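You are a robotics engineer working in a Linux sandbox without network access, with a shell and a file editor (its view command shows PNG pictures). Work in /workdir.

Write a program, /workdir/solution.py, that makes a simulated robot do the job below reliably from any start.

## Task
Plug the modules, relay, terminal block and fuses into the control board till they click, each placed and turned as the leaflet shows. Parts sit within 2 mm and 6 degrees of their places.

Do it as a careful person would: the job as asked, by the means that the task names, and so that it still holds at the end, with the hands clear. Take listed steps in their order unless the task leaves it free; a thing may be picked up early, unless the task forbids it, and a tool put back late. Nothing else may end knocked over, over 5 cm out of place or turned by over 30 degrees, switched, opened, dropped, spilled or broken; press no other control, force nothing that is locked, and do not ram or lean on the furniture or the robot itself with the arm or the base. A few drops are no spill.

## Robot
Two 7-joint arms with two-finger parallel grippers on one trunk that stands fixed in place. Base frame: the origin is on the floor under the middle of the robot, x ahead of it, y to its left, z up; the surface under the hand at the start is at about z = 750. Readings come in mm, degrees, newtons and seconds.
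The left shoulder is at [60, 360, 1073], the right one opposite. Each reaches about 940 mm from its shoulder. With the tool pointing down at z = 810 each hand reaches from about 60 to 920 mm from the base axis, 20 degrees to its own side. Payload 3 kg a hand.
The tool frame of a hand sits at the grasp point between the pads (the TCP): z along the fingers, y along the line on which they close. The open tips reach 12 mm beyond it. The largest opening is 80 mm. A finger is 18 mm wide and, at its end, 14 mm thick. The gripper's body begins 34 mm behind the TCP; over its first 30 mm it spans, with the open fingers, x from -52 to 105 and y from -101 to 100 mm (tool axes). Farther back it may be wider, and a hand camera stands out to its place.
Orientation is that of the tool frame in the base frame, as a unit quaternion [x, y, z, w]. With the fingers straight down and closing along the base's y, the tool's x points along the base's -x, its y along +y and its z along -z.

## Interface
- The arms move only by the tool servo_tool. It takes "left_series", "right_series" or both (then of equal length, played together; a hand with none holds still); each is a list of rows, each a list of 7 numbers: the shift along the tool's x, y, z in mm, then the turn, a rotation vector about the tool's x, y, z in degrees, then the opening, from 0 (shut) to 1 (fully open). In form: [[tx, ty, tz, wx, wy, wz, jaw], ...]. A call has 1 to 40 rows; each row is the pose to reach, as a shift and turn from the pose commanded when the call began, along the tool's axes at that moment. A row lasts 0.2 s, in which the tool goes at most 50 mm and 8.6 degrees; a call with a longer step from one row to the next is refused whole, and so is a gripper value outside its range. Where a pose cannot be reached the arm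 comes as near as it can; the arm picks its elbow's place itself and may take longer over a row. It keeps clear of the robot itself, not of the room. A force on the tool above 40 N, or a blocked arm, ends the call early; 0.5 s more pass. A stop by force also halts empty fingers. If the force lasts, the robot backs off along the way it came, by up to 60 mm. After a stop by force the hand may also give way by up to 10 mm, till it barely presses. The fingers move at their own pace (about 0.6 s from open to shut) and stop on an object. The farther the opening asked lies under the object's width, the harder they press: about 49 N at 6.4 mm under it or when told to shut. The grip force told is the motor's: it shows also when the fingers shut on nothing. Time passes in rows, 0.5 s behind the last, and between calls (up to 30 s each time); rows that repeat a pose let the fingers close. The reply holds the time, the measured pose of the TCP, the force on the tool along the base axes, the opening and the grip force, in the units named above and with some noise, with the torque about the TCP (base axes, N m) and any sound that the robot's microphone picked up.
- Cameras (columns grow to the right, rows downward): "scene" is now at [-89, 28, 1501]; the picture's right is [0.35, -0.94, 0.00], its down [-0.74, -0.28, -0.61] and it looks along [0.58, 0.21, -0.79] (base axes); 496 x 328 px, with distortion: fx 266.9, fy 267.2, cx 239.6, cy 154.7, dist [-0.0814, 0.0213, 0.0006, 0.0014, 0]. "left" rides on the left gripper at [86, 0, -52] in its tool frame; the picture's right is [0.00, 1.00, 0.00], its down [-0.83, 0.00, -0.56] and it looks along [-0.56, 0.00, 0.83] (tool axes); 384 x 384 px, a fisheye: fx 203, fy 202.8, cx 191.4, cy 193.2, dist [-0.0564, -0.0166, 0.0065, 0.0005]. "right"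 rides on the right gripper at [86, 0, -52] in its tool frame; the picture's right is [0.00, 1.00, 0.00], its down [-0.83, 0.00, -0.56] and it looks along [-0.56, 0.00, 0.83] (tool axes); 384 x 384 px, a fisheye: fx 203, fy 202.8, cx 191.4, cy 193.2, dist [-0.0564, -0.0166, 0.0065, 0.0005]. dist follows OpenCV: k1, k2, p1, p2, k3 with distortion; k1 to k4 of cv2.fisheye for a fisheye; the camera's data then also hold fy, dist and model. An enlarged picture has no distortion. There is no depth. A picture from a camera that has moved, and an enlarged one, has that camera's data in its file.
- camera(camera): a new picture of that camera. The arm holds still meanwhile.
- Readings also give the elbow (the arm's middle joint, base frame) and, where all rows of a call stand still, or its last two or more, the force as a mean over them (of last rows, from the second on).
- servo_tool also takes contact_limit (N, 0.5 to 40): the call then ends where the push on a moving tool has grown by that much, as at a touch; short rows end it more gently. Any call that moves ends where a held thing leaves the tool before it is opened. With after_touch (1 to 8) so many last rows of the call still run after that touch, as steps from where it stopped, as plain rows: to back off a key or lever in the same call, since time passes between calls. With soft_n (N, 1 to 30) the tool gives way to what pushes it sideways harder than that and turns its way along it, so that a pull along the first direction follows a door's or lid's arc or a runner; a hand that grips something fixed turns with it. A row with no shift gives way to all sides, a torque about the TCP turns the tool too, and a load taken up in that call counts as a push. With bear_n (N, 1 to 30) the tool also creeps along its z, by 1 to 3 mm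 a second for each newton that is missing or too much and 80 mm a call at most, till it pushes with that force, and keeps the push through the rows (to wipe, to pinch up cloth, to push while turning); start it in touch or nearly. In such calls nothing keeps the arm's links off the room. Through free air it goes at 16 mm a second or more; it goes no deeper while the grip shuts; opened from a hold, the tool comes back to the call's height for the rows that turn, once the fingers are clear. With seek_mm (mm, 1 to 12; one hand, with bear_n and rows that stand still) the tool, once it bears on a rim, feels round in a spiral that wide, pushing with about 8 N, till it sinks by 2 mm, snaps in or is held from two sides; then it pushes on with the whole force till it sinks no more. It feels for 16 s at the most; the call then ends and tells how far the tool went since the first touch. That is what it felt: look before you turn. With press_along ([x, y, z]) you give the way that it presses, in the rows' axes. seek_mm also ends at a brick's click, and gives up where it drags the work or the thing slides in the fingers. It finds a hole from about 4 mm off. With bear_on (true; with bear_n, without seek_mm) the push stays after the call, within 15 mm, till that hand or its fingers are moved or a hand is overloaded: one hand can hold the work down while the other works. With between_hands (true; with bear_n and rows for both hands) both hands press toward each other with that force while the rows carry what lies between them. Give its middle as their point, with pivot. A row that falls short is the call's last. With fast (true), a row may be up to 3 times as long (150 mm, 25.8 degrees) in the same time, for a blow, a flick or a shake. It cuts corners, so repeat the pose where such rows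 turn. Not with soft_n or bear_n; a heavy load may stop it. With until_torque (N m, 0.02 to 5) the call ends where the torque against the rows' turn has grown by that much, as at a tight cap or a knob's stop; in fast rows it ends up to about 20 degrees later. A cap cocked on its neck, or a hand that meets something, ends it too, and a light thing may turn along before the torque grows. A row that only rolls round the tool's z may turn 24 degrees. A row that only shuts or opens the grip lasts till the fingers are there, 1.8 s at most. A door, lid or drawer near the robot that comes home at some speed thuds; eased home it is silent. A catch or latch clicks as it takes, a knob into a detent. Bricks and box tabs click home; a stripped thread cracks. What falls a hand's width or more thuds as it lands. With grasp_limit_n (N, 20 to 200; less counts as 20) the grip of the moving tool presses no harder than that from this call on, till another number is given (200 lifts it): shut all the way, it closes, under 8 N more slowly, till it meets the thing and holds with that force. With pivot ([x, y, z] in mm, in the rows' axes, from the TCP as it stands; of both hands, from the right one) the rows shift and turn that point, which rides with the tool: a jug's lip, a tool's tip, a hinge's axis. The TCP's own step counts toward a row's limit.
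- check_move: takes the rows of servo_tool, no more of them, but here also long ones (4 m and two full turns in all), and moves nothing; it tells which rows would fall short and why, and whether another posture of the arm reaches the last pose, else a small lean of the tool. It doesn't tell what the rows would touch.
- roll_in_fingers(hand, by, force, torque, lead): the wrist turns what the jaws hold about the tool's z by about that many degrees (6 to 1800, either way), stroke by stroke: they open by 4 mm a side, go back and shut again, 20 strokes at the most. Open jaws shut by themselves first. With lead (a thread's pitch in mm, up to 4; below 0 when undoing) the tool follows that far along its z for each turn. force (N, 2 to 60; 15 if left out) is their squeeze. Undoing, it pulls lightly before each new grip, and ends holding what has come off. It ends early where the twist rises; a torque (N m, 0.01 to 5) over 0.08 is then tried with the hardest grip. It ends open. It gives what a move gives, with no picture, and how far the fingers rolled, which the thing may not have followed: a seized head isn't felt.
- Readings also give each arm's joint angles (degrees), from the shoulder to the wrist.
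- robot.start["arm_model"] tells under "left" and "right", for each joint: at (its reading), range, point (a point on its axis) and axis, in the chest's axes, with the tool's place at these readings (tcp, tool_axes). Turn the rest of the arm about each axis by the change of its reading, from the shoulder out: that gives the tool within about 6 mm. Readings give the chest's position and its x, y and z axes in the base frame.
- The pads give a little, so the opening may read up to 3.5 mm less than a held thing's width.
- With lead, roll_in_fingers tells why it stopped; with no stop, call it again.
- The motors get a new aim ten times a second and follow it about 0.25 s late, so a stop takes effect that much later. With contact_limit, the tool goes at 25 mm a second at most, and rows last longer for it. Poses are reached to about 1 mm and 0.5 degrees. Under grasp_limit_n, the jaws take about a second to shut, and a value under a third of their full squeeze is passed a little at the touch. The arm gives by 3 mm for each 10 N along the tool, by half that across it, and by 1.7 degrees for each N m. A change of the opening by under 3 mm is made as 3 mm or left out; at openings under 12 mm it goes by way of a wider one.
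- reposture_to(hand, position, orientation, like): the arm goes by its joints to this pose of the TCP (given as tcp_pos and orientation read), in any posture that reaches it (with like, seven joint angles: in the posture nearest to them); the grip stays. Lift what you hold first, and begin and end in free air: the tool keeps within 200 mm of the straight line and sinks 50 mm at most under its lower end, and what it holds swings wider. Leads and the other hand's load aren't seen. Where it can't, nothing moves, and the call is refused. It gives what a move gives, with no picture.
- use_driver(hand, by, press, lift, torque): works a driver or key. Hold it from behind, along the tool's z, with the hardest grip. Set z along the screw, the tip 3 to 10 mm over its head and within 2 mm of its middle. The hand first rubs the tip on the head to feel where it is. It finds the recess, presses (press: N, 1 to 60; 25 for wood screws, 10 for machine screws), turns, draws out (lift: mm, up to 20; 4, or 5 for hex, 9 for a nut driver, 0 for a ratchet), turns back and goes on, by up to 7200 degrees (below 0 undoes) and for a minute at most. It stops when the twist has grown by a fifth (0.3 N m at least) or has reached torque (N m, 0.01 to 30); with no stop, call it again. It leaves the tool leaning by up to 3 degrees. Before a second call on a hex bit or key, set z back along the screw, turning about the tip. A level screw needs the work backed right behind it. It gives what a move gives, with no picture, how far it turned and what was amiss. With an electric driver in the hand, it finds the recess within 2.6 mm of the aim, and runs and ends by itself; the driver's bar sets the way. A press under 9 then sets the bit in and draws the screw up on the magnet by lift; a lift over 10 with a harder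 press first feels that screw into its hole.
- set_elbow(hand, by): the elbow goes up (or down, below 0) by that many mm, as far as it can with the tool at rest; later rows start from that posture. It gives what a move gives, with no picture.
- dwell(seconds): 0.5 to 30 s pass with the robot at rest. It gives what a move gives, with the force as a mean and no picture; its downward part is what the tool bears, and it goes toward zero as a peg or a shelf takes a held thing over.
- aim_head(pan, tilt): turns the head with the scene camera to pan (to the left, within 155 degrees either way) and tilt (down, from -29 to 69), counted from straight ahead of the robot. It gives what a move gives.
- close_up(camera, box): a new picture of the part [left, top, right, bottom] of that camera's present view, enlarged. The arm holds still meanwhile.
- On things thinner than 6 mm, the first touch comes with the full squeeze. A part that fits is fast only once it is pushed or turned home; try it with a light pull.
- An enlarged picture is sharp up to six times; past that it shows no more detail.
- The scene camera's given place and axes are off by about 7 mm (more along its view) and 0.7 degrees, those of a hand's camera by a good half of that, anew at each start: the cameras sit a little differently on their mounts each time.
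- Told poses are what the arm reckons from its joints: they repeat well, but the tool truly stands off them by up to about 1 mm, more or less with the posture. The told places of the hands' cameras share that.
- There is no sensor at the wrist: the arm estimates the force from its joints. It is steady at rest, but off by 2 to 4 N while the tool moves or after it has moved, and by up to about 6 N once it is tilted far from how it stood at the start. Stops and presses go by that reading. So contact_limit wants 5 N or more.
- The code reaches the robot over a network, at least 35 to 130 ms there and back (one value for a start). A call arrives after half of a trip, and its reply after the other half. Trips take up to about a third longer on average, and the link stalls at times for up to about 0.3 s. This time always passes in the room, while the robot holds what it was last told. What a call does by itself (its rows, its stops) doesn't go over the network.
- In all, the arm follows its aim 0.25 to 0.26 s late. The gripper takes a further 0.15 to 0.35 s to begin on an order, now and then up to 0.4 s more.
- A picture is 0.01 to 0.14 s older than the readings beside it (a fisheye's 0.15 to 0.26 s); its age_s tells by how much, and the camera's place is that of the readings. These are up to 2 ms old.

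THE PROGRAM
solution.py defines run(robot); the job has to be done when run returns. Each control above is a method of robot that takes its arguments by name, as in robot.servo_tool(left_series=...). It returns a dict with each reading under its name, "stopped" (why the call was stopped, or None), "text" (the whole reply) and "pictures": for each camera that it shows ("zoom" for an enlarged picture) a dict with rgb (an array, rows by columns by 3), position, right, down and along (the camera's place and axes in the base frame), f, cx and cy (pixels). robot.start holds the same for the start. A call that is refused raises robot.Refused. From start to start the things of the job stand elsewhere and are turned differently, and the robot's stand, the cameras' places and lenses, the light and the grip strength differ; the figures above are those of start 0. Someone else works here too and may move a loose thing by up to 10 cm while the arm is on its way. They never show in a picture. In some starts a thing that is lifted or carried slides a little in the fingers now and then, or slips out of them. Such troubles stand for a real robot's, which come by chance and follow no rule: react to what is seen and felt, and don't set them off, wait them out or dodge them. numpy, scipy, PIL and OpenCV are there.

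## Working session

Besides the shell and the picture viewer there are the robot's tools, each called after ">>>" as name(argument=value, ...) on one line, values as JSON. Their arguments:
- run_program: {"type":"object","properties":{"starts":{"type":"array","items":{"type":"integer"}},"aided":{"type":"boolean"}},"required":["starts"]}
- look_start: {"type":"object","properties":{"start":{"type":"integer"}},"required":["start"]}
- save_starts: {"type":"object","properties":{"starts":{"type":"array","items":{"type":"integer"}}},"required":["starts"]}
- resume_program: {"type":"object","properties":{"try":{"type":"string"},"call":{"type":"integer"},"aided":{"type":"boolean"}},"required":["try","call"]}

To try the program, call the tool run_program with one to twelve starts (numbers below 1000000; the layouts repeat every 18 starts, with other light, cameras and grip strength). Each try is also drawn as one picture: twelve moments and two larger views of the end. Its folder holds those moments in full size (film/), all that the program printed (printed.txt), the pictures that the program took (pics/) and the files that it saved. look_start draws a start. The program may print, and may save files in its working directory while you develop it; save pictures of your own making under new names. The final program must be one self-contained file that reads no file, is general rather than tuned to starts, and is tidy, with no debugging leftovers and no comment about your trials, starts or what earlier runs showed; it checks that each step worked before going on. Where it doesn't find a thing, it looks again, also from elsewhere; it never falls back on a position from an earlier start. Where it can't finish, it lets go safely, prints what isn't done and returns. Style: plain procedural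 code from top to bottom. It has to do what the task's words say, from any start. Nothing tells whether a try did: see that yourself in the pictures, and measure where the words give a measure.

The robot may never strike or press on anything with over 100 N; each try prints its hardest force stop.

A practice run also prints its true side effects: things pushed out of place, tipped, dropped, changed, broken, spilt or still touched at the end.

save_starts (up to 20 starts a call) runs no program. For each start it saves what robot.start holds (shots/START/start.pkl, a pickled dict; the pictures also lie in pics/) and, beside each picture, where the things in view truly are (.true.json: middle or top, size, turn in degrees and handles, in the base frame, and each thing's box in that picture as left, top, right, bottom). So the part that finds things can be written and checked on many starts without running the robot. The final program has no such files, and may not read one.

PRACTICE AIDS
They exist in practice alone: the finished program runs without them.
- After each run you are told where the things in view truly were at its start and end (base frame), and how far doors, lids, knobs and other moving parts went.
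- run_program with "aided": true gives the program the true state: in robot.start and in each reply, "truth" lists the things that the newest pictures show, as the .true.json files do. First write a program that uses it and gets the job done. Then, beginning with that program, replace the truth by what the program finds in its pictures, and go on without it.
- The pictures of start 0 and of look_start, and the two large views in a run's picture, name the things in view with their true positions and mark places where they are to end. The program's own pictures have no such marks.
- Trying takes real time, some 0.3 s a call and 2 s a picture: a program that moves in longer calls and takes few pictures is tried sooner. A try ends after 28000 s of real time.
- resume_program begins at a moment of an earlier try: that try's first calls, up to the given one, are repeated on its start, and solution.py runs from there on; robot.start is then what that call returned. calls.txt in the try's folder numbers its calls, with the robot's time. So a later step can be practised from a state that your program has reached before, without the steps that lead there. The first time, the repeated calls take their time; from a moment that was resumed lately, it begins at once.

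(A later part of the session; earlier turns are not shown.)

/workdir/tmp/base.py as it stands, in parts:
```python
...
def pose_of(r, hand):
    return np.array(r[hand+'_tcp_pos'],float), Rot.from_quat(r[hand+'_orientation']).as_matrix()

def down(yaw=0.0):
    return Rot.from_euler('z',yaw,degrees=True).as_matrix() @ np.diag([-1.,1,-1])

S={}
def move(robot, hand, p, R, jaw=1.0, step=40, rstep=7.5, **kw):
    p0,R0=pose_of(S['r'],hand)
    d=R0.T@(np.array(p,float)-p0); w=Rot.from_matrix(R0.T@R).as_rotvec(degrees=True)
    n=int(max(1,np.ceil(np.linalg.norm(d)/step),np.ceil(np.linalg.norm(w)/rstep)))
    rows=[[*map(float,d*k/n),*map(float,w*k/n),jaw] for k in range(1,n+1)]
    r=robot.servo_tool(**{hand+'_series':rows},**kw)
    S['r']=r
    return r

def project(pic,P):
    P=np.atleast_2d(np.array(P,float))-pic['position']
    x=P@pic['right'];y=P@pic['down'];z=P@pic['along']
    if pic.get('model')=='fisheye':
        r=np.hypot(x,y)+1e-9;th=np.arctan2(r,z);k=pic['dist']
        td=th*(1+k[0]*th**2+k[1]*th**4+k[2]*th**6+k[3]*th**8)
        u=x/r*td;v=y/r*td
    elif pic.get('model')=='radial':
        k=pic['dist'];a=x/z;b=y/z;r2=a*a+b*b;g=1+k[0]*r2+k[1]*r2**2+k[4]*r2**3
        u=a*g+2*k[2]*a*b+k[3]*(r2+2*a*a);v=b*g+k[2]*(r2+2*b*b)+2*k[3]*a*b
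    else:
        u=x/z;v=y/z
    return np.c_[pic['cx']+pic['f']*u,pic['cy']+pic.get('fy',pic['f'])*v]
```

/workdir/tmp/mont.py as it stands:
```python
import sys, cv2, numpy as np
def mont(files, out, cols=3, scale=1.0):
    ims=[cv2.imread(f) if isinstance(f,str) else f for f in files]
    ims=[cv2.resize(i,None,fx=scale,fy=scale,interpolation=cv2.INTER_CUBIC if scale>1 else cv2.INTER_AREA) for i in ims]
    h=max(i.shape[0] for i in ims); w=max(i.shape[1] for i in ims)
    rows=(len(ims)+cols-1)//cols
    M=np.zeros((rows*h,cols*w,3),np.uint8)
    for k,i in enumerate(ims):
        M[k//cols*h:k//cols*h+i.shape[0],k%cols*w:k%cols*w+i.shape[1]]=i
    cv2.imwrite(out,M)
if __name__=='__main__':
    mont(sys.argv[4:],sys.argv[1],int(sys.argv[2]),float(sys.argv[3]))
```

View /workdir/tmp/a.png

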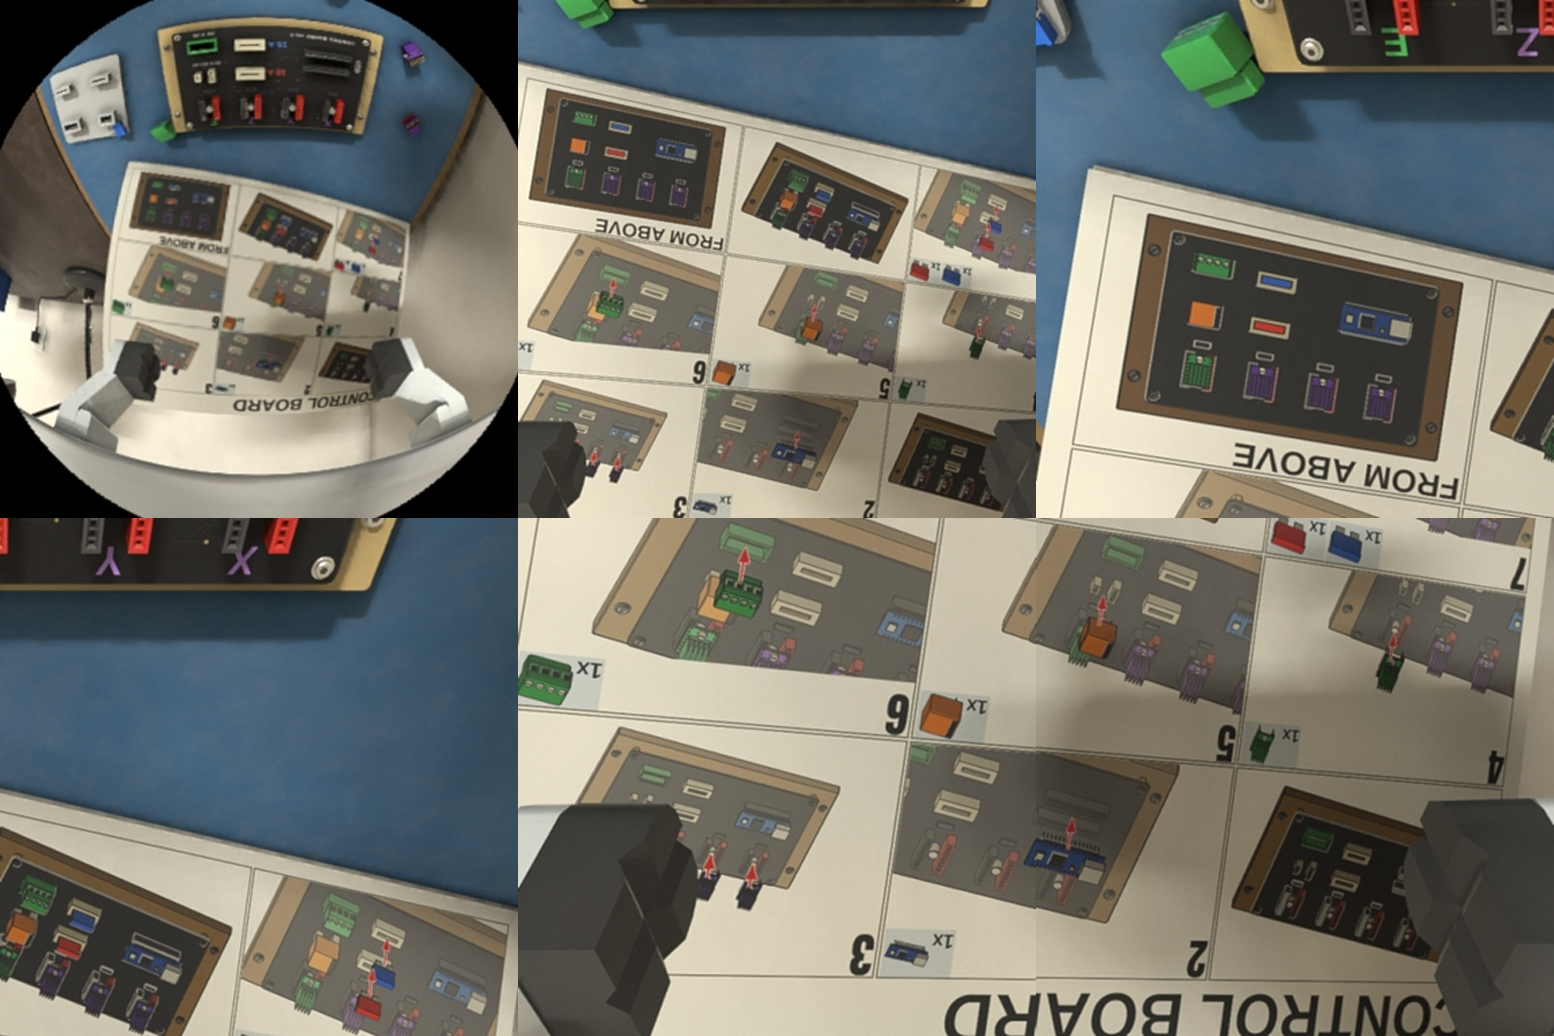

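```bash
cd /workdir; cat >> tmp/base.py <<'E'

CAM_P=np.array([86.,0,-52]); CAM_A=np.array([-0.5616,0,0.8274])
def cam_now(hand):
    p,R=pose_of(S['r'],hand)
    d=dict(robot_start['pictures'][hand]); p0,R0=pose_of(robot_start,hand)
    for k in ('right','down','along'): d[k]=R@R0.T@d[k]
    d['position']=p+R@R0.T@(d['position']-p0)
    return d
def look(robot,hand,P,R,d,half,jaw=1.0,go=True):
    if go:
        r=move(robot,hand,np.array(P)-R@(CAM_P+d*CAM_A),R,jaw)
        if r['stopped']: print('STOP',r['stopped'])
        r=move(robot,hand,np.array(P)-R@(CAM_P+d*CAM_A),R,jaw)
    u,v=project(cam_now(hand),P)[0]
    z=robot.close_up(camera=hand,box=[int(u-half),int(v-half),int(u-half)+2*half,int(v-half)+2*half])
    LOG.append(dict(hand=hand,pose=pose_of(S['r'],hand),pic=z['pictures']['zoom'],P=np.array(P)))
    return z['pictures']['zoom']
LOG=[]
def begin(robot):
    global robot_start
    robot_start=robot.start; S['r']=robot.start
E
cat tmp/base.py > solution.py; cat >> solution.py <<'E'
import pickle
def run(robot):
    begin(robot)
    T=robot.start['truth']
    h=np.array([487,140,752.])
    p,R=pose_of(S['r'],'right')
    r=move(robot,'right',[450,-250,1100],R)
    b=h+[15,185,15]
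    # leaflet panels
    Rl=Rot.from_euler('y',-25,degrees=True).as_matrix()@down(0)
    r=move(robot,'left',[b[0]+20,b[1]+20,960],Rl)
    r=robot.camera(camera='left')
    r=move(robot,'left',[b[0]-20,b[1],960],down(0))
    for yaw in (0,60,120,-60,-120):
        r=move(robot,'left',[b[0]-40,b[1],960],down(yaw))
        look(robot,'left',b,down(yaw),200,100)
    r=move(robot,'left',[b[0]-40,b[1],960],down(0))
    for t in T:
        if t['name'] in ('green driver module','processor module','red blade fuse','orange relay') or t['centre'][1]==463:
            for yaw in (0,90,170,-90):
                c=np.array(t['centre'])
                r=move(robot,'left',c+[0,0,110],down(yaw))
                look(robot,'left',c,down(yaw),115,52 if 'proc' in t['name'] else 32)
            r=move(robot,'left',c+[0,0,110],down(0))
    pickle.dump(LOG,open('log.pkl','wb'))
E
```

```text
(no output)
```

>>> run_program(starts=[0], aided=true)

```text
start 0: the program ran to its end; ended at 122 s after 110 calls; force stops 0; side effects: none; picture: runs/005_start0/film.png
truly, at the start (base frame, mm): purple driver module middle [532.0, 488.0, 759.0], turned 51.0 degrees; purple driver module middle [444.0, 463.0, 759.0], turned -137.0 degrees; purple driver module middle [339.0, 136.0, 759.0], turned 132.0 degrees; green driver module middle [384.0, 377.0, 759.0], turned 56.0 degrees; processor module middle [349.0, 195.0, 760.0], turned 10.0 degrees; red blade fuse middle [401.0, 147.0, 754.0], turned 13.0 degrees; blue blade fuse middle [542.0, 162.0, 759.0], turned -171.0 degrees; orange relay middle [334.0, 270.0, 760.0], turned 79.0 degrees; terminal block middle [556.0, 218.0, 762.0], turned -66.0 degrees; glue bottle cap middle [470.0, -120.0, 901.0], turned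 -90.0 degrees; glue bottle middle [470.0, -120.0, 821.0], turned -90.0 degrees; parts holder middle [496.0, 133.0, 759.0], turned -96.0 degrees; desk lamp middle [851.0, -150.0, 978.0], turned -60.0 degrees; control board leaflet middle [746.0, 334.0, 885.0], turned -107.0 degrees
truly, at the end (base frame, mm): purple driver module middle [532.0, 488.0, 759.0], turned 51.0 degrees; purple driver module middle [444.0, 463.0, 759.0], turned -137.0 degrees; purple driver module middle [339.0, 136.0, 759.0], turned 132.0 degrees; green driver module middle [384.0, 377.0, 759.0], turned 56.0 degrees; processor module middle [349.0, 195.0, 760.0], turned 10.0 degrees; red blade fuse middle [401.0, 147.0, 754.0], turned 13.0 degrees; blue blade fuse middle [542.0, 162.0, 759.0], turned -171.0 degrees; orange relay middle [334.0, 270.0, 760.0], turned 79.0 degrees; terminal block middle [556.0, 218.0, 762.0], turned -66.0 degrees; parts holder middle [496.0, 133.0, 759.0], turned -96.0 degrees; glue bottle cap middle [470.0, -120.0, 901.0], turned -90.0 degrees; glue bottle middle [470.0, -120.0, 821.0], turned -90.0 degrees; control board leaflet middle [746.0, 334.0, 885.0], turned -107.0 degrees
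```

```bash
cd /workdir; ls runs/005_start0 runs/005_start0/pics | head -80 | tr '\n' ' '
```

```text
runs/005_start0: calls.txt film film.png log.pkl pics printed.txt solution.py  runs/005_start0/pics: 000_left.json 000_left.png 000_right.json 000_right.png 000_scene.json 000_scene.png 004_left.json 004_left.png 009_zoom.json 009_zoom.png 014_zoom.json 014_zoom.png 019_zoom.json 019_zoom.png 023_zoom.json 023_zoom.png 028_zoom.json 028_zoom.png 034_zoom.json 034_zoom.png 039_zoom.json 039_zoom.png 044_zoom.json 044_zoom.png 048_zoom.json 048_zoom.png 054_zoom.json 054_zoom.png 059_zoom.json 059_zoom.png 064_zoom.json 064_zoom.png 068_zoom.json 068_zoom.png 074_zoom.json 074_zoom.png 079_zoom.json 079_zoom.png 084_zoom.json 084_zoom.png 088_zoom.json 088_zoom.png 094_zoom.json 094_zoom.png 099_zoom.json 099_zoom.png 104_zoom.json 104_zoom.png 108_zoom.json 108_zoom.png 114_zoom.json 114_zoom.png 119_zoom.json 119_zoom.png 124_zoom.json 124_zoom.png 128_zoom.json 128_zoom.png 
```

```bash
cd /workdir; P=runs/005_start0/pics; python3 tmp/mont.py tmp/a.png 3 1.35 $P/004_left.png $P/0{09,14,19,23,28}_zoom.png;  python3 tmp/mont.py tmp/b.png 4 1 $P/0{34,39,44,48,54,59,64,68,74,79,84,88}_zoom.png; python3 tmp/mont.py tmp/c.png 4 1 $P/{094,099,104,108,114,119,124,128}_zoom.png; cat $P/034_zoom.json
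```

```text
{"position": [379.1, 462.5, 854.6], "right": [-0.0049, 1.0, -0.0014], "down": [0.8251, 0.0048, 0.5651], "along": [0.5651, 0.0016, -0.8251], "f": 1193.8, "cx": 194.2, "cy": 199.0, "age_s": 0.196}
```

View /workdir/tmp/a.png

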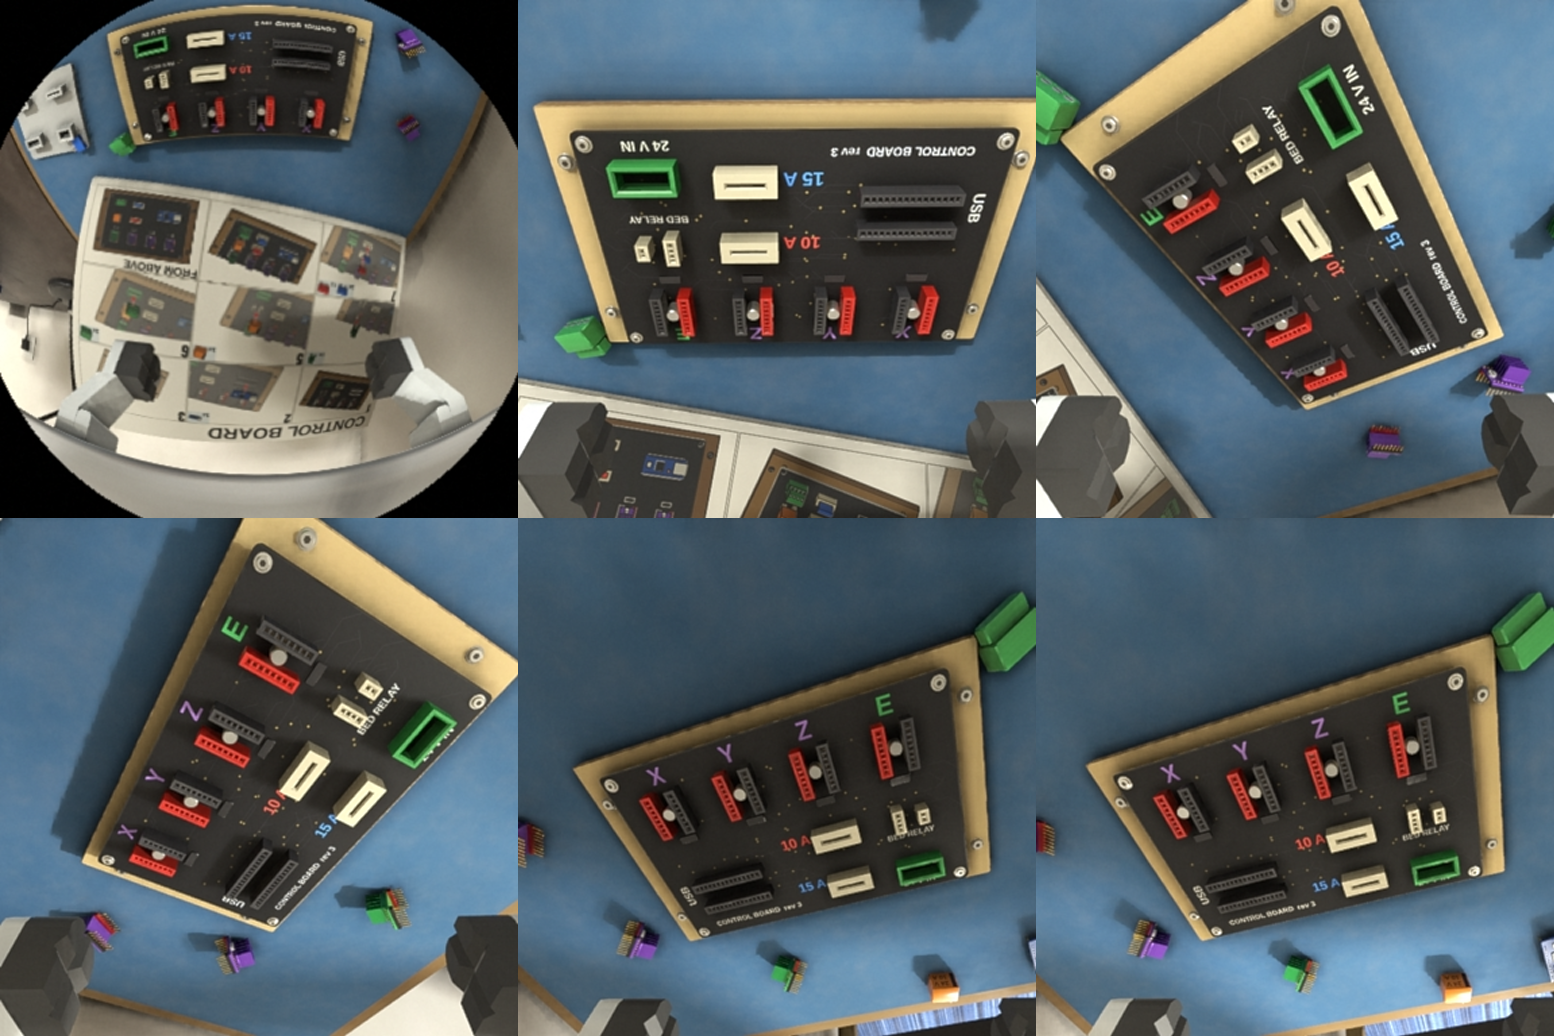

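View /workdir/tmp/b.png

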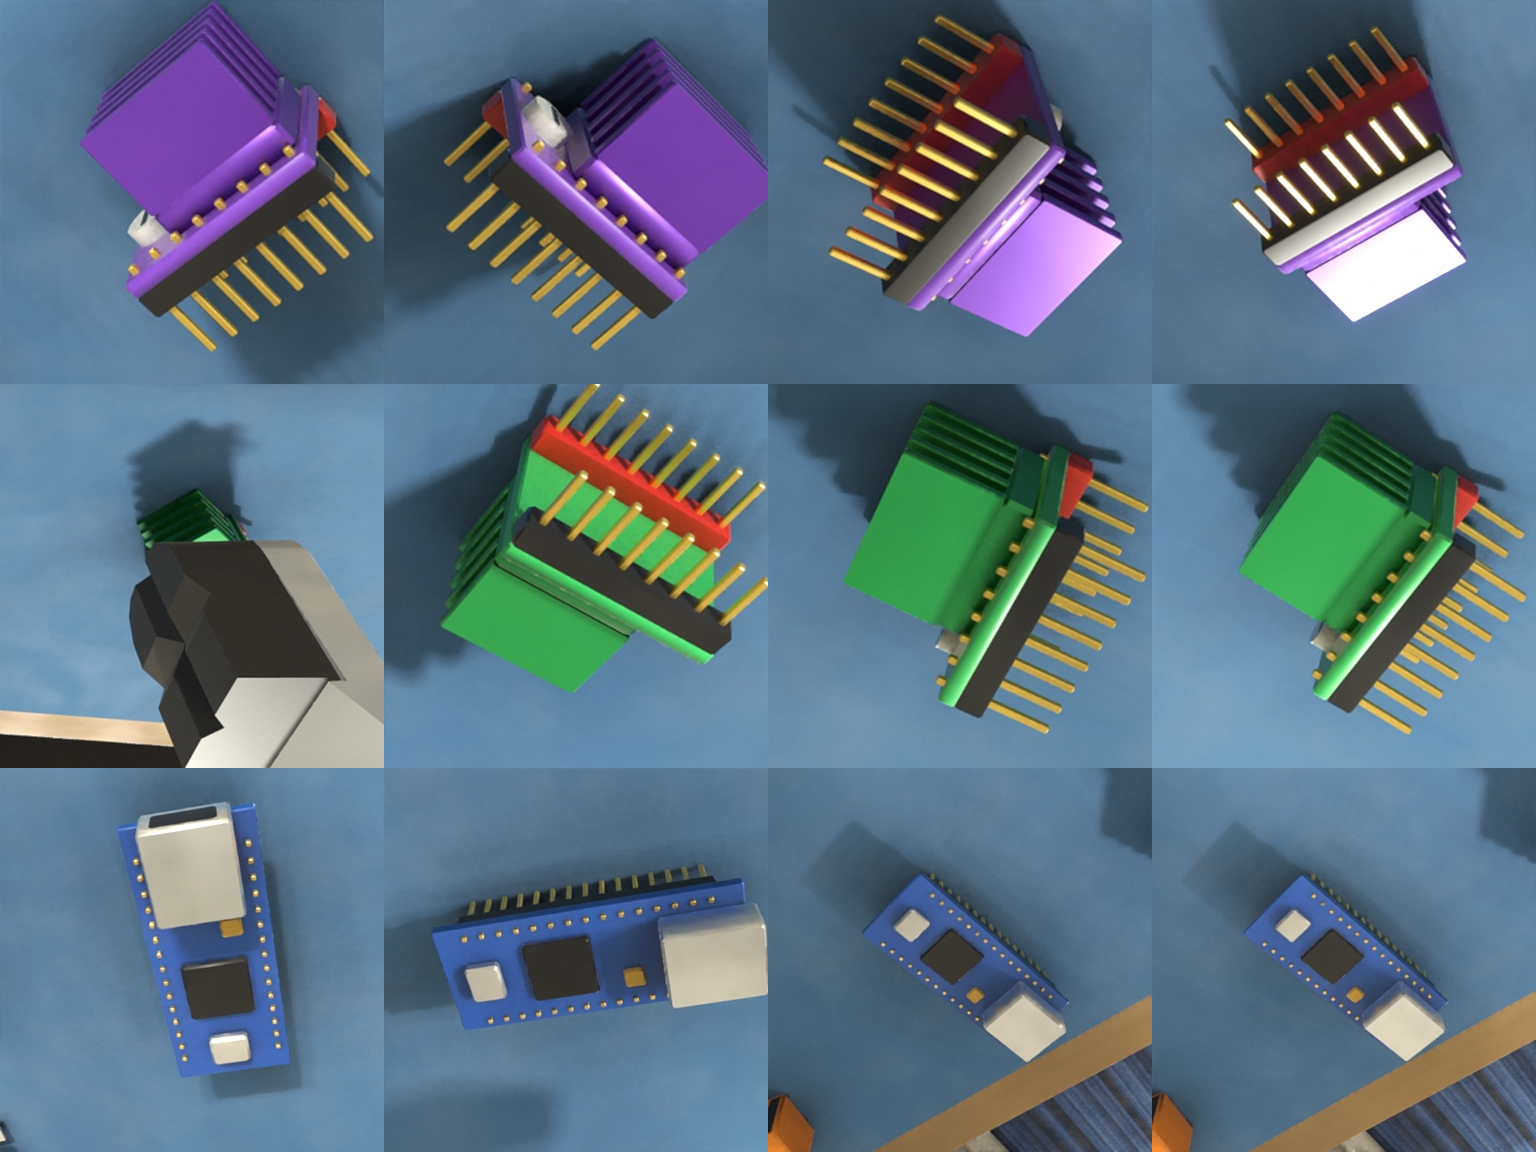

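View /workdir/tmp/c.png

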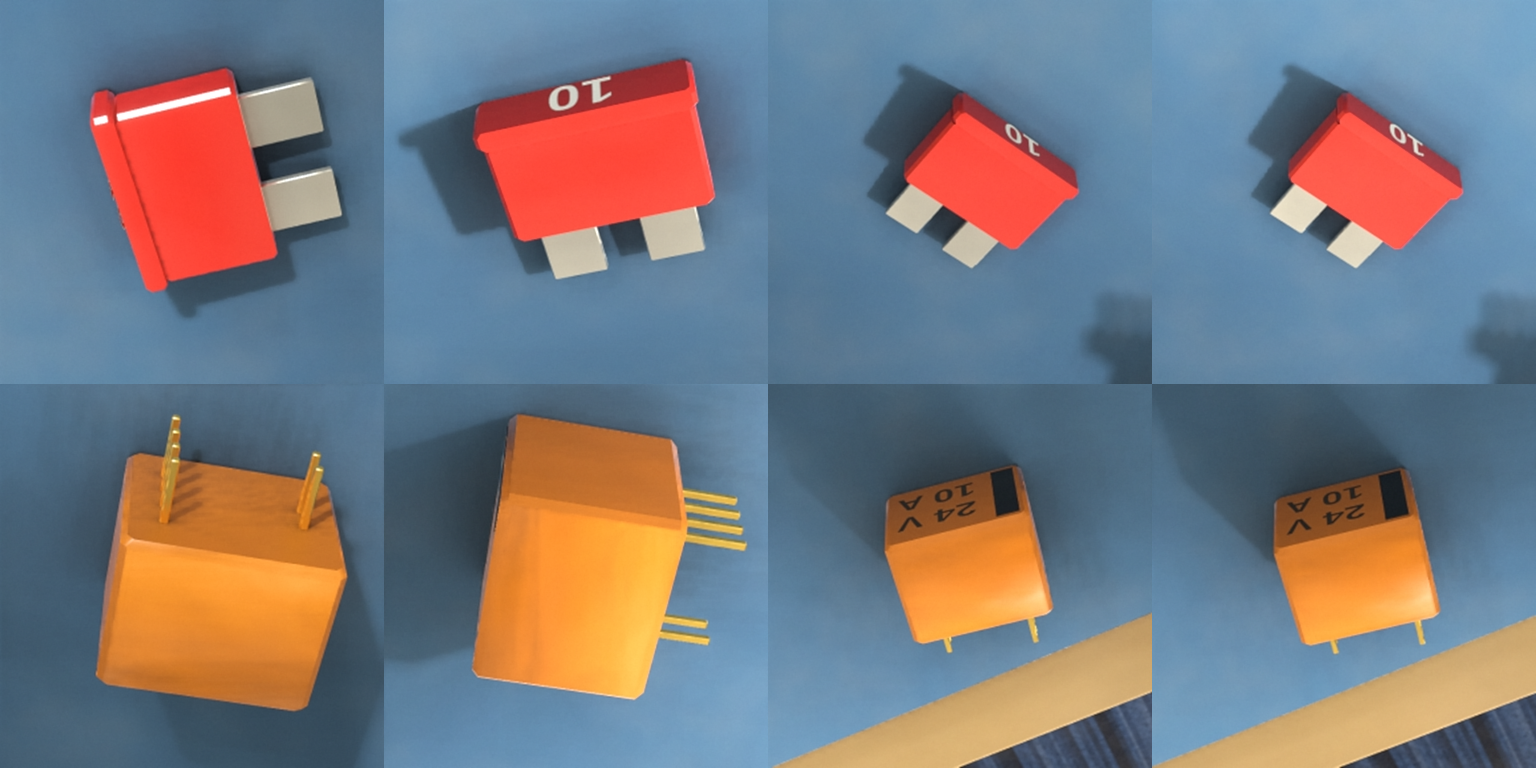

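```bash
cd /workdir; cat tmp/base.py > solution.py; cat >> solution.py <<'E'
import pickle
def rx(a): return Rot.from_euler('x',a,degrees=True).as_matrix()
def run(robot):
    begin(robot)
    T=robot.start['truth']
    r=move(robot,'right',[450,-200,1120],down(0))
    P=np.array([450,220,1030.])
    r=move(robot,'left',P,down(0),jaw=0.4)
    Rr=rx(56)@down(90)
    look(robot,'right',P+[0,0,40],Rr,260,110,jaw=1)
    print(S['r']['text'])
    for yaw in (0,45,90):
        r=move(robot,'left',P,down(yaw),jaw=0.4)
        look(robot,'right',P+[0,0,40],Rr,260,110,go=False)
    look(robot,'right',P+[0,0,8],Rr,170,50,jaw=1)
    for yaw in (45,0):
        r=move(robot,'left',P,down(yaw),jaw=0.4)
        look(robot,'right',P+[0,0,8],Rr,170,50,go=False)
    r=move(robot,'left',P,down(-90),jaw=0.0)
    r=move(robot,'left',P,down(-90),jaw=0.0)
    print(r['left_finger_gap'],r['left_gripper_force'])
    look(robot,'right',P+[0,0,8],Rr,170,50,go=False)
    look(robot,'left',P,Rr,170,60,go=False)
    r=move(robot,'right',[450,-200,1120],down(0))
    r=move(robot,'left',P,down(0),jaw=1.0)
    for t in T:
        if t['name'] in ('terminal block',):
            for yaw in (90,0,-60,-120,-190):
                c=np.array(t['centre'])
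                r=move(robot,'left',c+[0,0,110],down(yaw))
                look(robot,'left',c,down(yaw),115,32)
            r=move(robot,'left',c+[0,0,110],down(-90))
            r=move(robot,'left',c+[0,0,110],down(0))
        if t['name'] in ('parts holder',):
            for yaw in (0,-90):
                c=np.array(t['centre'])
                r=move(robot,'left',c+[0,0,130],down(yaw))
                look(robot,'left',c,down(yaw),160,80)
            r=move(robot,'left',c+[0,0,110],down(0))
    pickle.dump(LOG,open('log.pkl','wb'))
E
```

```text
(no output)
```

>>> run_program(starts=[12], aided=true)

```text
start 12: the program ran to its end; ended at 67 s after 55 calls; force stops 3, the hardest at 51 N; side effects: none; picture: runs/006_start12/film.png
truly, at the start (base frame, mm): purple driver module middle [487.0, 494.0, 759.0], turned 27.0 degrees; purple driver module middle [401.0, 87.0, 759.0], turned 121.0 degrees; purple driver module middle [432.0, 513.0, 759.0], turned 32.0 degrees; green driver module middle [337.0, 135.0, 759.0], turned -56.0 degrees; processor module middle [386.0, 214.0, 760.0], turned 38.0 degrees; red blade fuse middle [452.0, 67.0, 754.0], turned -148.0 degrees; blue blade fuse middle [406.0, 371.0, 754.0], turned 84.0 degrees; orange relay middle [569.0, 165.0, 760.0], turned -175.0 degrees; terminal block middle [404.0, 266.0, 758.0], turned -138.0 degrees; glue bottle cap middle [470.0, -120.0, 901.0], turned -90.0 degrees; parts holder middle [487.0, 140.0, 759.0], turned -90.0 degrees; glue bottle middle [470.0, -120.0, 821.0], turned -90.0 degrees; control board leaflet middle [730.0, 328.0, 885.0], turned -79.0 degrees
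truly, at the end (base frame, mm): purple driver module middle [487.0, 494.0, 759.0], turned 27.0 degrees; purple driver module middle [401.0, 87.0, 759.0], turned 121.0 degrees; purple driver module middle [432.0, 513.0, 759.0], turned 32.0 degrees; green driver module middle [337.0, 135.0, 759.0], turned -56.0 degrees; processor module middle [386.0, 214.0, 760.0], turned 38.0 degrees; red blade fuse middle [452.0, 67.0, 754.0], turned -148.0 degrees; blue blade fuse middle [406.0, 371.0, 754.0], turned 84.0 degrees; orange relay middle [569.0, 165.0, 760.0], turned -175.0 degrees; terminal block middle [404.0, 266.0, 758.0], turned -138.0 degrees; parts holder middle [487.0, 140.0, 759.0], turned -90.0 degrees; glue bottle cap middle [470.0, -120.0, 901.0], turned -90.0 degrees; glue bottle middle [470.0, -120.0, 821.0], turned -90.0 degrees; control board leaflet middle [730.0, 328.0, 885.0], turned -79.0 degrees
clock: 8.3
left_tcp_pos: [449.6, 219.9, 1030.0]
left_orientation: [0.002, 1.0, 0.001, -0.002]
left_wrist_force: [0.7, 1.8, -1.1]
left_ft_torque: [-0.17, 0.04, -0.01]
left_finger_gap: 32.5
left_gripper_force: 0.1
left_joint angles: [-1.4, -21.5, 20.7, 146.3, 9.1, 54.5, 12.4]
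left_elbow: [17.0, 330.0, 1394.9]
right_tcp_pos: [450.1, 50.9, 1110.9]
right_orientation: [-0.623, 0.624, 0.335, 0.331]
right_wrist_force: [0.5, 0.4, 1.4]
right_ft_torque: [-0.01, 0.07, -0.36]
right_finger_gap: 80.0
right_gripper_force: 0.0
right_joint angles: [107.4, -21.2, -62.2, 135.5, 57.6, 25.5, -96.9]
right_elbow: [153.1, -413.0, 1382.1]
right joints allow a turn about the tool's z of: [220.0, -200.0]
chest position: [0.2, -0.1, 1073.3]
chest axes: [[1.0, 0.0, 0.0], [0.0, 1.0, 0.0], [0.0, 0.0, 1.0]]
head pan, tilt: [26.3, 53.0]
0.0 0.1
```

```bash
cd /workdir; P=runs/006_start12/pics; L=($(ls $P/*_zoom.png)); python3 tmp/mont.py tmp/a.png 4 1 ${L[@]:1:8};  python3 tmp/mont.py tmp/b.png 4 1 ${L[@]:9:8}
```

```text
(no output)
```

View /workdir/tmp/a.png

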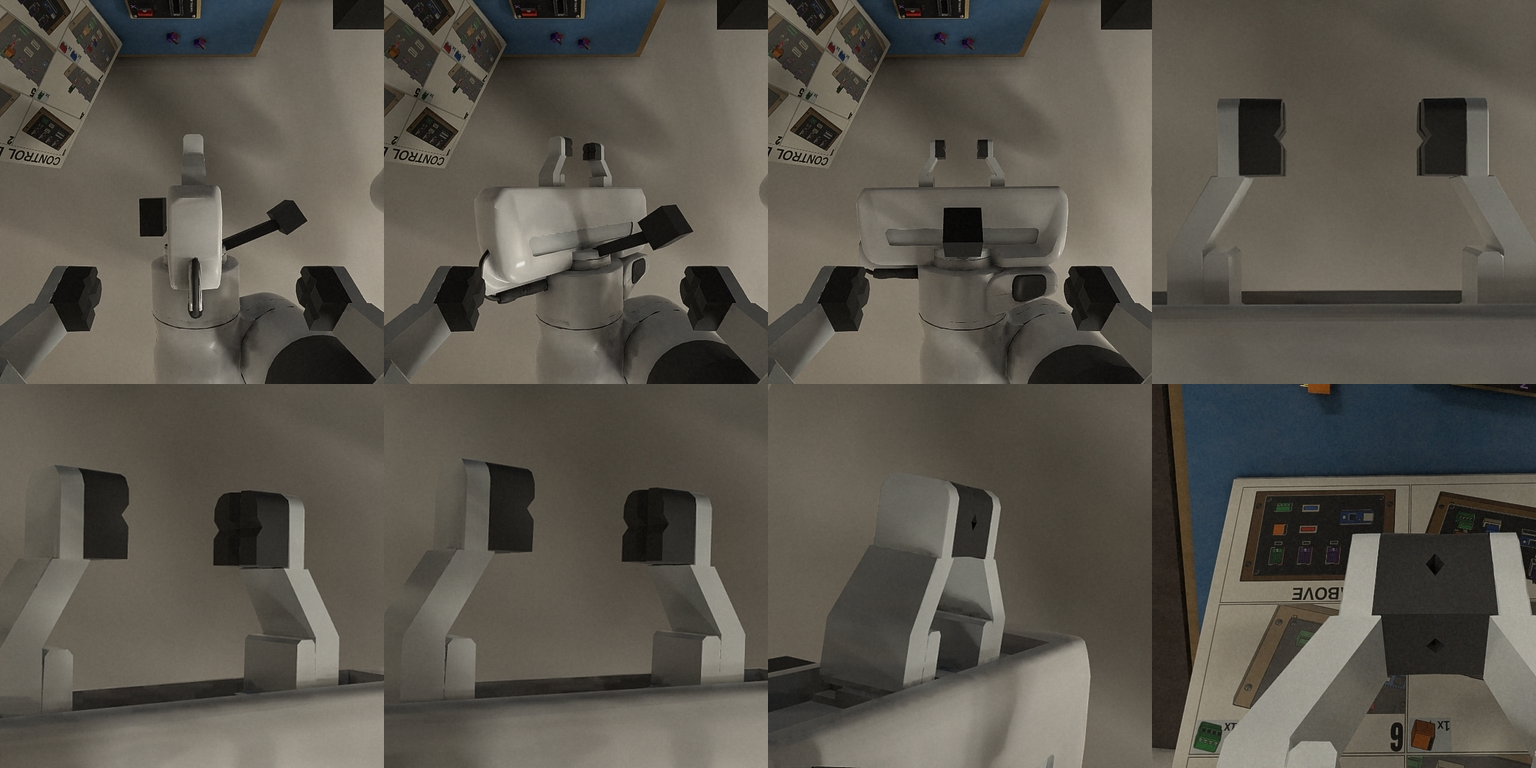

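View /workdir/tmp/b.png

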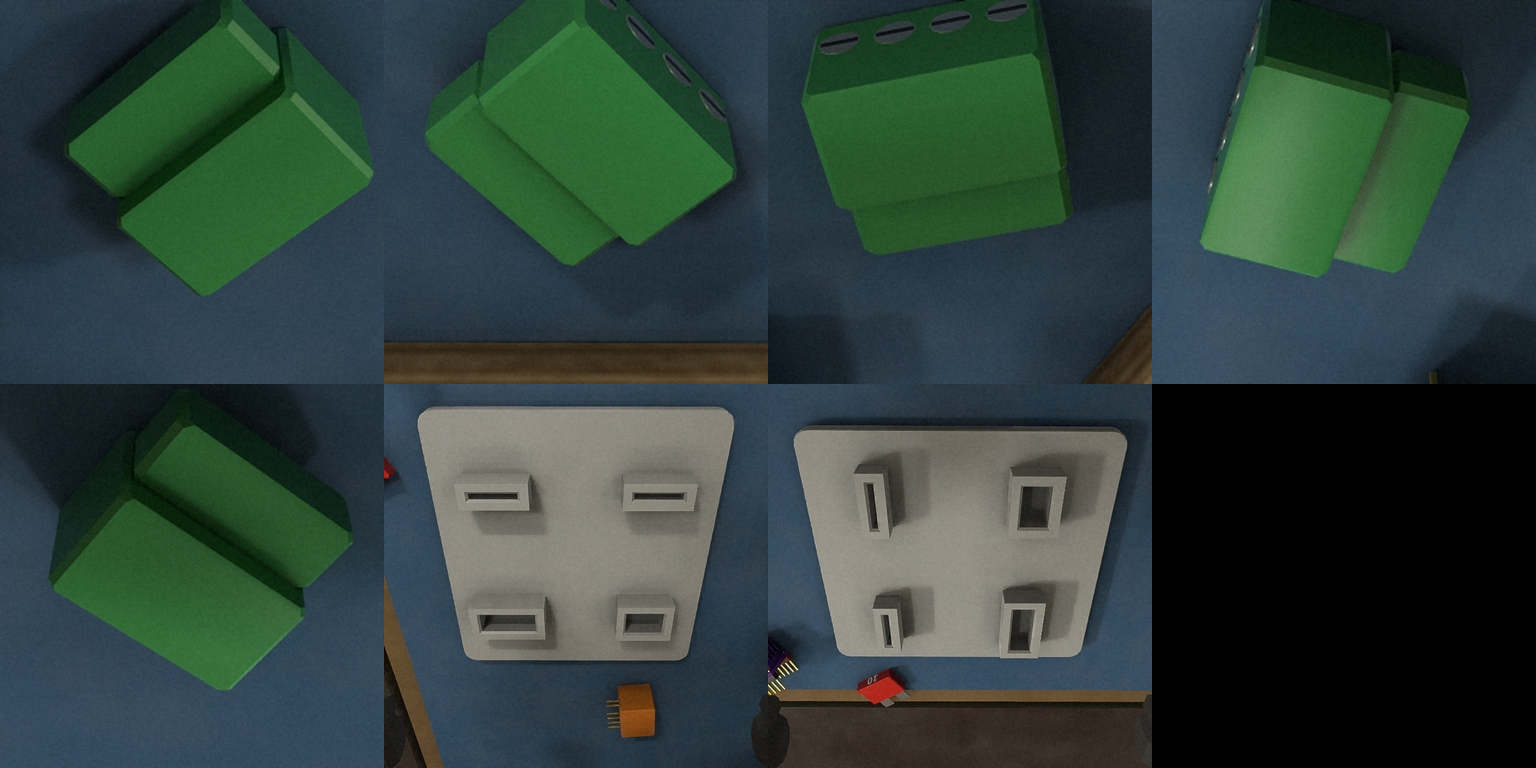

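```bash
cd /workdir; python3 - <<'E'
s=open('tmp/base.py').read()
a=s.index('def move('); b=s.index('def project(')
s=s[:a]+'''def rot(v): return Rot.from_rotvec(v,degrees=True).as_matrix()
def split(hand,p,R):
    z=R[:,2]; ax=np.cross([0,0,-1.],z); n=np.linalg.norm(ax)
    t=ax/n*np.degrees(np.arctan2(n,-z[2])) if n>1e-9 else np.zeros(3)
    y=(rot(t).T@R)[:,1]; psi=np.degrees(np.arctan2(-y[0],y[1]))
    s=1 if hand=='left' else -1
    mid=np.degrees(np.arctan2(p[1]-360*s,p[0]-60))-45*s
    return t,(psi-mid+180)%360-180+mid
def move(robot, hand, p, R, jaw=1.0, step=40, rstep=7.5, **kw):
    p0,R0=pose_of(S['r'],hand); p=np.array(p,float)
    t0,a0=split(hand,p0,R0); t1,a1=split(hand,p,R)
    n=int(max(1,np.ceil(np.linalg.norm(p-p0)/step),np.ceil(np.hypot(np.linalg.norm(t1-t0),a1-a0)/rstep)))
    if n>40:
        move(robot,hand,(p+p0)/2,rot((t0+t1)/2)@down((a0+a1)/2),jaw,step,rstep,**kw)
        return move(robot,hand,p,R,jaw,step,rstep,**kw)
    if abs(a1-a0)>150:
        move(robot,hand,(p+p0)/2,rot((t0+t1)/2)@down((a0+a1)/2),jaw,step,rstep,**kw)
        return move(robot,hand,p,R,jaw,step,rstep,**kw)
    rows=[]
    for k in range(1,n+1):
        f=k/n; Rk=rot(t0+(t1-t0)*f)@down(a0+(a1-a0)*f)
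        rows.append([*map(float,R0.T@(p-p0)*f),*map(float,Rot.from_matrix(R0.T@Rk).as_rotvec(degrees=True)),jaw])
    r=robot.servo_tool(**{hand+'_series':rows},**kw)
    if r['stopped']: print('STOP',hand,p.round(),r['stopped'])
    S['r']=r
    return r

'''+s[b:]
s=s.replace("""        if r['stopped']: print('STOP',r['stopped'])
        r=move(robot,hand,np.array(P)-R@(CAM_P+d*CAM_A),R,jaw)
""","""        S['r']=robot.dwell(seconds=0.5)
""")
s=s.replace("P=np.array(P)))","P=np.array(P),tag=S.get('tag'),gap=S['r'][hand+'_finger_gap'],q=S['r'][hand+'_joint angles']))")
open('tmp/base.py','w').write(s)
E
cat tmp/base.py > solution.py; cat >> solution.py <<'E'
import pickle
def run(robot):
    begin(robot)
    T=robot.start['truth']
    r=move(robot,'right',[450,-250,1100],down(0))
    h=np.array([487,140,752.])
    b=h+[15,185,18]
    r=move(robot,'left',[b[0]-60,b[1],960],down(0))
    S['tag']='board'
    for yaw,tilt in ((0,[0,0,0]),(0,[0,25,0]),(0,[20,0,0]),(70,[0,0,0]),(-60,[0,0,0]),(-90,[25,0,0]),(-120,[0,0,0]),(-170,[0,-20,0])):
        look(robot,'left',b,rot(tilt)@down(yaw),230,90)
    r=move(robot,'left',[b[0]-40,b[1],960],down(-90))
    for yaw in (-90,0,75):
        for k,d in enumerate(([-15,50],[-15,-55],[35,40],[35,-35],[-15,0])):
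            S['tag']='sock%d'%k
            look(robot,'left',b+[d[0],d[1],0],down(yaw),150,50)
    S['tag']='finger'
    r=move(robot,'left',[b[0]-150,b[1]-30,860],down(0))
    for jaw in (1,0.5,0.2):
        r=move(robot,'left',[b[0]-150,b[1]-30,860],down(0),jaw)
        S['r']=robot.dwell(seconds=0.8)
        p,R=pose_of(S['r'],'left')
        for s in (1,-1):
            look(robot,'left',p+R@[0,s*(40*jaw+6),0],R,0,40,go=False)
    for k in range(10):
        r=robot.servo_tool(left_series=[[0.2*(1 if k<5 else -1),0,0,0,0,0,0.2]]*1); print(r['left_tcp_pos'],r['left_orientation'],r['left_wrist_force'])
    for k in range(4):
        r=robot.servo_tool(left_series=[[0,2*(1 if k<2 else -1),0,0,0,0,0.2]]*1); print(r['left_tcp_pos'],r['left_orientation'],r['left_wrist_force'])
        r=robot.dwell(seconds=0.5); print('  ',r['left_tcp_pos'],r['left_orientation'],r['left_wrist_force'])
    S['r']=r
    S['tag']='leaf'
    r=move(robot,'left',[b[0]-60,b[1],960],down(0))
    L=[t for t in T if 'leaflet' in t['name']][0]; c=np.array(L['centre'])
    r=move(robot,'left',[b[0]+10,b[1]-40,940],rot([0,-25,0])@down(0))
    for d in ([-85,-135,-90],[-45,-140,-15],[-45,0,-15],[-85,0,-90]):
        look(robot,'left',c+d,None,0,45,go=False)
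    pickle.dump(LOG,open('log.pkl','wb'))
E
```

```text
(no output)
```

>>> run_program(starts=[8], aided=true)

```text
start 8: the program ran to its end; ended at 99 s after 109 calls; force stops 0; side effects: none; picture: runs/007_start8/film.png
truly, at the start (base frame, mm): purple driver module middle [415.0, 300.0, 759.0], turned -116.0 degrees; purple driver module middle [337.0, 272.0, 759.0], turned -76.0 degrees; purple driver module middle [451.0, 462.0, 759.0], turned -59.0 degrees; green driver module middle [351.0, 196.0, 759.0], turned -43.0 degrees; processor module middle [346.0, 105.0, 760.0], turned 151.0 degrees; red blade fuse middle [397.0, 82.0, 754.0], turned 119.0 degrees; blue blade fuse middle [454.0, 211.0, 754.0], turned 97.0 degrees; orange relay middle [392.0, 360.0, 760.0], turned -81.0 degrees; terminal block middle [482.0, 149.0, 763.0], turned -46.0 degrees; glue bottle cap middle [470.0, -120.0, 901.0], turned -90.0 degrees; glue bottle middle [470.0, -120.0, 821.0], turned -90.0 degrees; parts holder middle [492.0, 136.0, 759.0], turned -95.0 degrees; control board leaflet middle [701.0, 288.0, 885.0], turned -90.0 degrees; desk lamp middle [851.0, -150.0, 978.0], turned -60.0 degrees
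truly, at the end (base frame, mm): purple driver module middle [415.0, 300.0, 759.0], turned -116.0 degrees; purple driver module middle [337.0, 272.0, 759.0], turned -76.0 degrees; purple driver module middle [451.0, 462.0, 759.0], turned -59.0 degrees; green driver module middle [351.0, 196.0, 759.0], turned -43.0 degrees; processor module middle [346.0, 105.0, 760.0], turned 151.0 degrees; red blade fuse middle [397.0, 82.0, 754.0], turned 119.0 degrees; blue blade fuse middle [454.0, 211.0, 754.0], turned 97.0 degrees; orange relay middle [392.0, 360.0, 760.0], turned -81.0 degrees; terminal block middle [482.0, 149.0, 763.0], turned -46.0 degrees; control board leaflet middle [701.0, 288.0, 885.0], turned -90.0 degrees; parts holder middle [492.0, 136.0, 759.0], turned -95.0 degrees; glue bottle cap middle [470.0, -120.0, 901.0], turned -90.0 degrees; glue bottle middle [470.0, -120.0, 821.0], turned -90.0 degrees
[352.0, 295.0, 860.0] [0.0, 1.0, 0.001, 0.002] [-1.2, 2.2, 0.4]
[352.0, 295.0, 860.0] [0.0, 1.0, 0.001, 0.002] [-1.2, 2.2, 0.3]
[352.0, 295.0, 860.0] [0.0, 1.0, 0.001, 0.002] [-1.2, 2.2, 0.3]
[351.0, 294.6, 859.7] [0.0, 1.0, 0.001, 0.002] [-1.8, 0.1, 0.5]
[351.1, 294.6, 859.7] [0.0, 1.0, 0.001, 0.002] [-1.8, 0.2, 0.4]
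[351.0, 294.6, 859.7] [0.0, 1.0, 0.001, 0.002] [-1.8, 0.2, 0.3]
[351.0, 294.6, 859.7] [0.0, 1.0, 0.001, 0.002] [-1.8, 0.2, 0.4]
[352.0, 295.2, 859.8] [0.0, 1.0, 0.001, 0.002] [-2.2, -0.5, -0.6]
[351.5, 295.1, 859.9] [0.0, 1.0, 0.001, 0.002] [-2.0, -0.3, 0.4]
[351.6, 295.1, 859.9] [0.0, 1.0, 0.001, 0.002] [-2.1, -0.3, 0.4]
[352.1, 297.6, 860.0] [0.001, 1.0, 0.001, 0.002] [-1.4, 0.4, -0.1]
   [352.0, 297.6, 860.0] [0.0, 1.0, 0.001, 0.002] [-1.4, 0.3, -0.1]
[351.8, 299.1, 859.9] [0.0, 1.0, 0.001, 0.002] [-0.7, 0.0, 0.7]
   [351.8, 299.0, 859.9] [0.0, 1.0, 0.001, 0.002] [-0.5, 0.2, 0.8]
[351.8, 296.7, 860.0] [0.0, 1.0, 0.002, 0.002] [0.0, 1.0, -1.2]
   [351.8, 296.7, 859.9] [0.0, 1.0, 0.001, 0.002] [0.0, 1.0, -1.3]
[352.4, 295.2, 859.6] [0.0, 1.0, 0.002, 0.002] [0.4, 1.0, 0.4]
   [352.3, 295.2, 859.5] [0.0, 1.0, 0.001, 0.002] [0.2, 1.0, 0.4]
```

```bash
cd /workdir; P=runs/007_start8/pics; L=($(ls $P/*_zoom.png)); python3 tmp/mont.py tmp/a.png 4 1 ${L[@]:0:2} ${L[@]:13:5} ${L[@]:23:1} ${L[@]:29:4}; 
```

```text
(no output)
```

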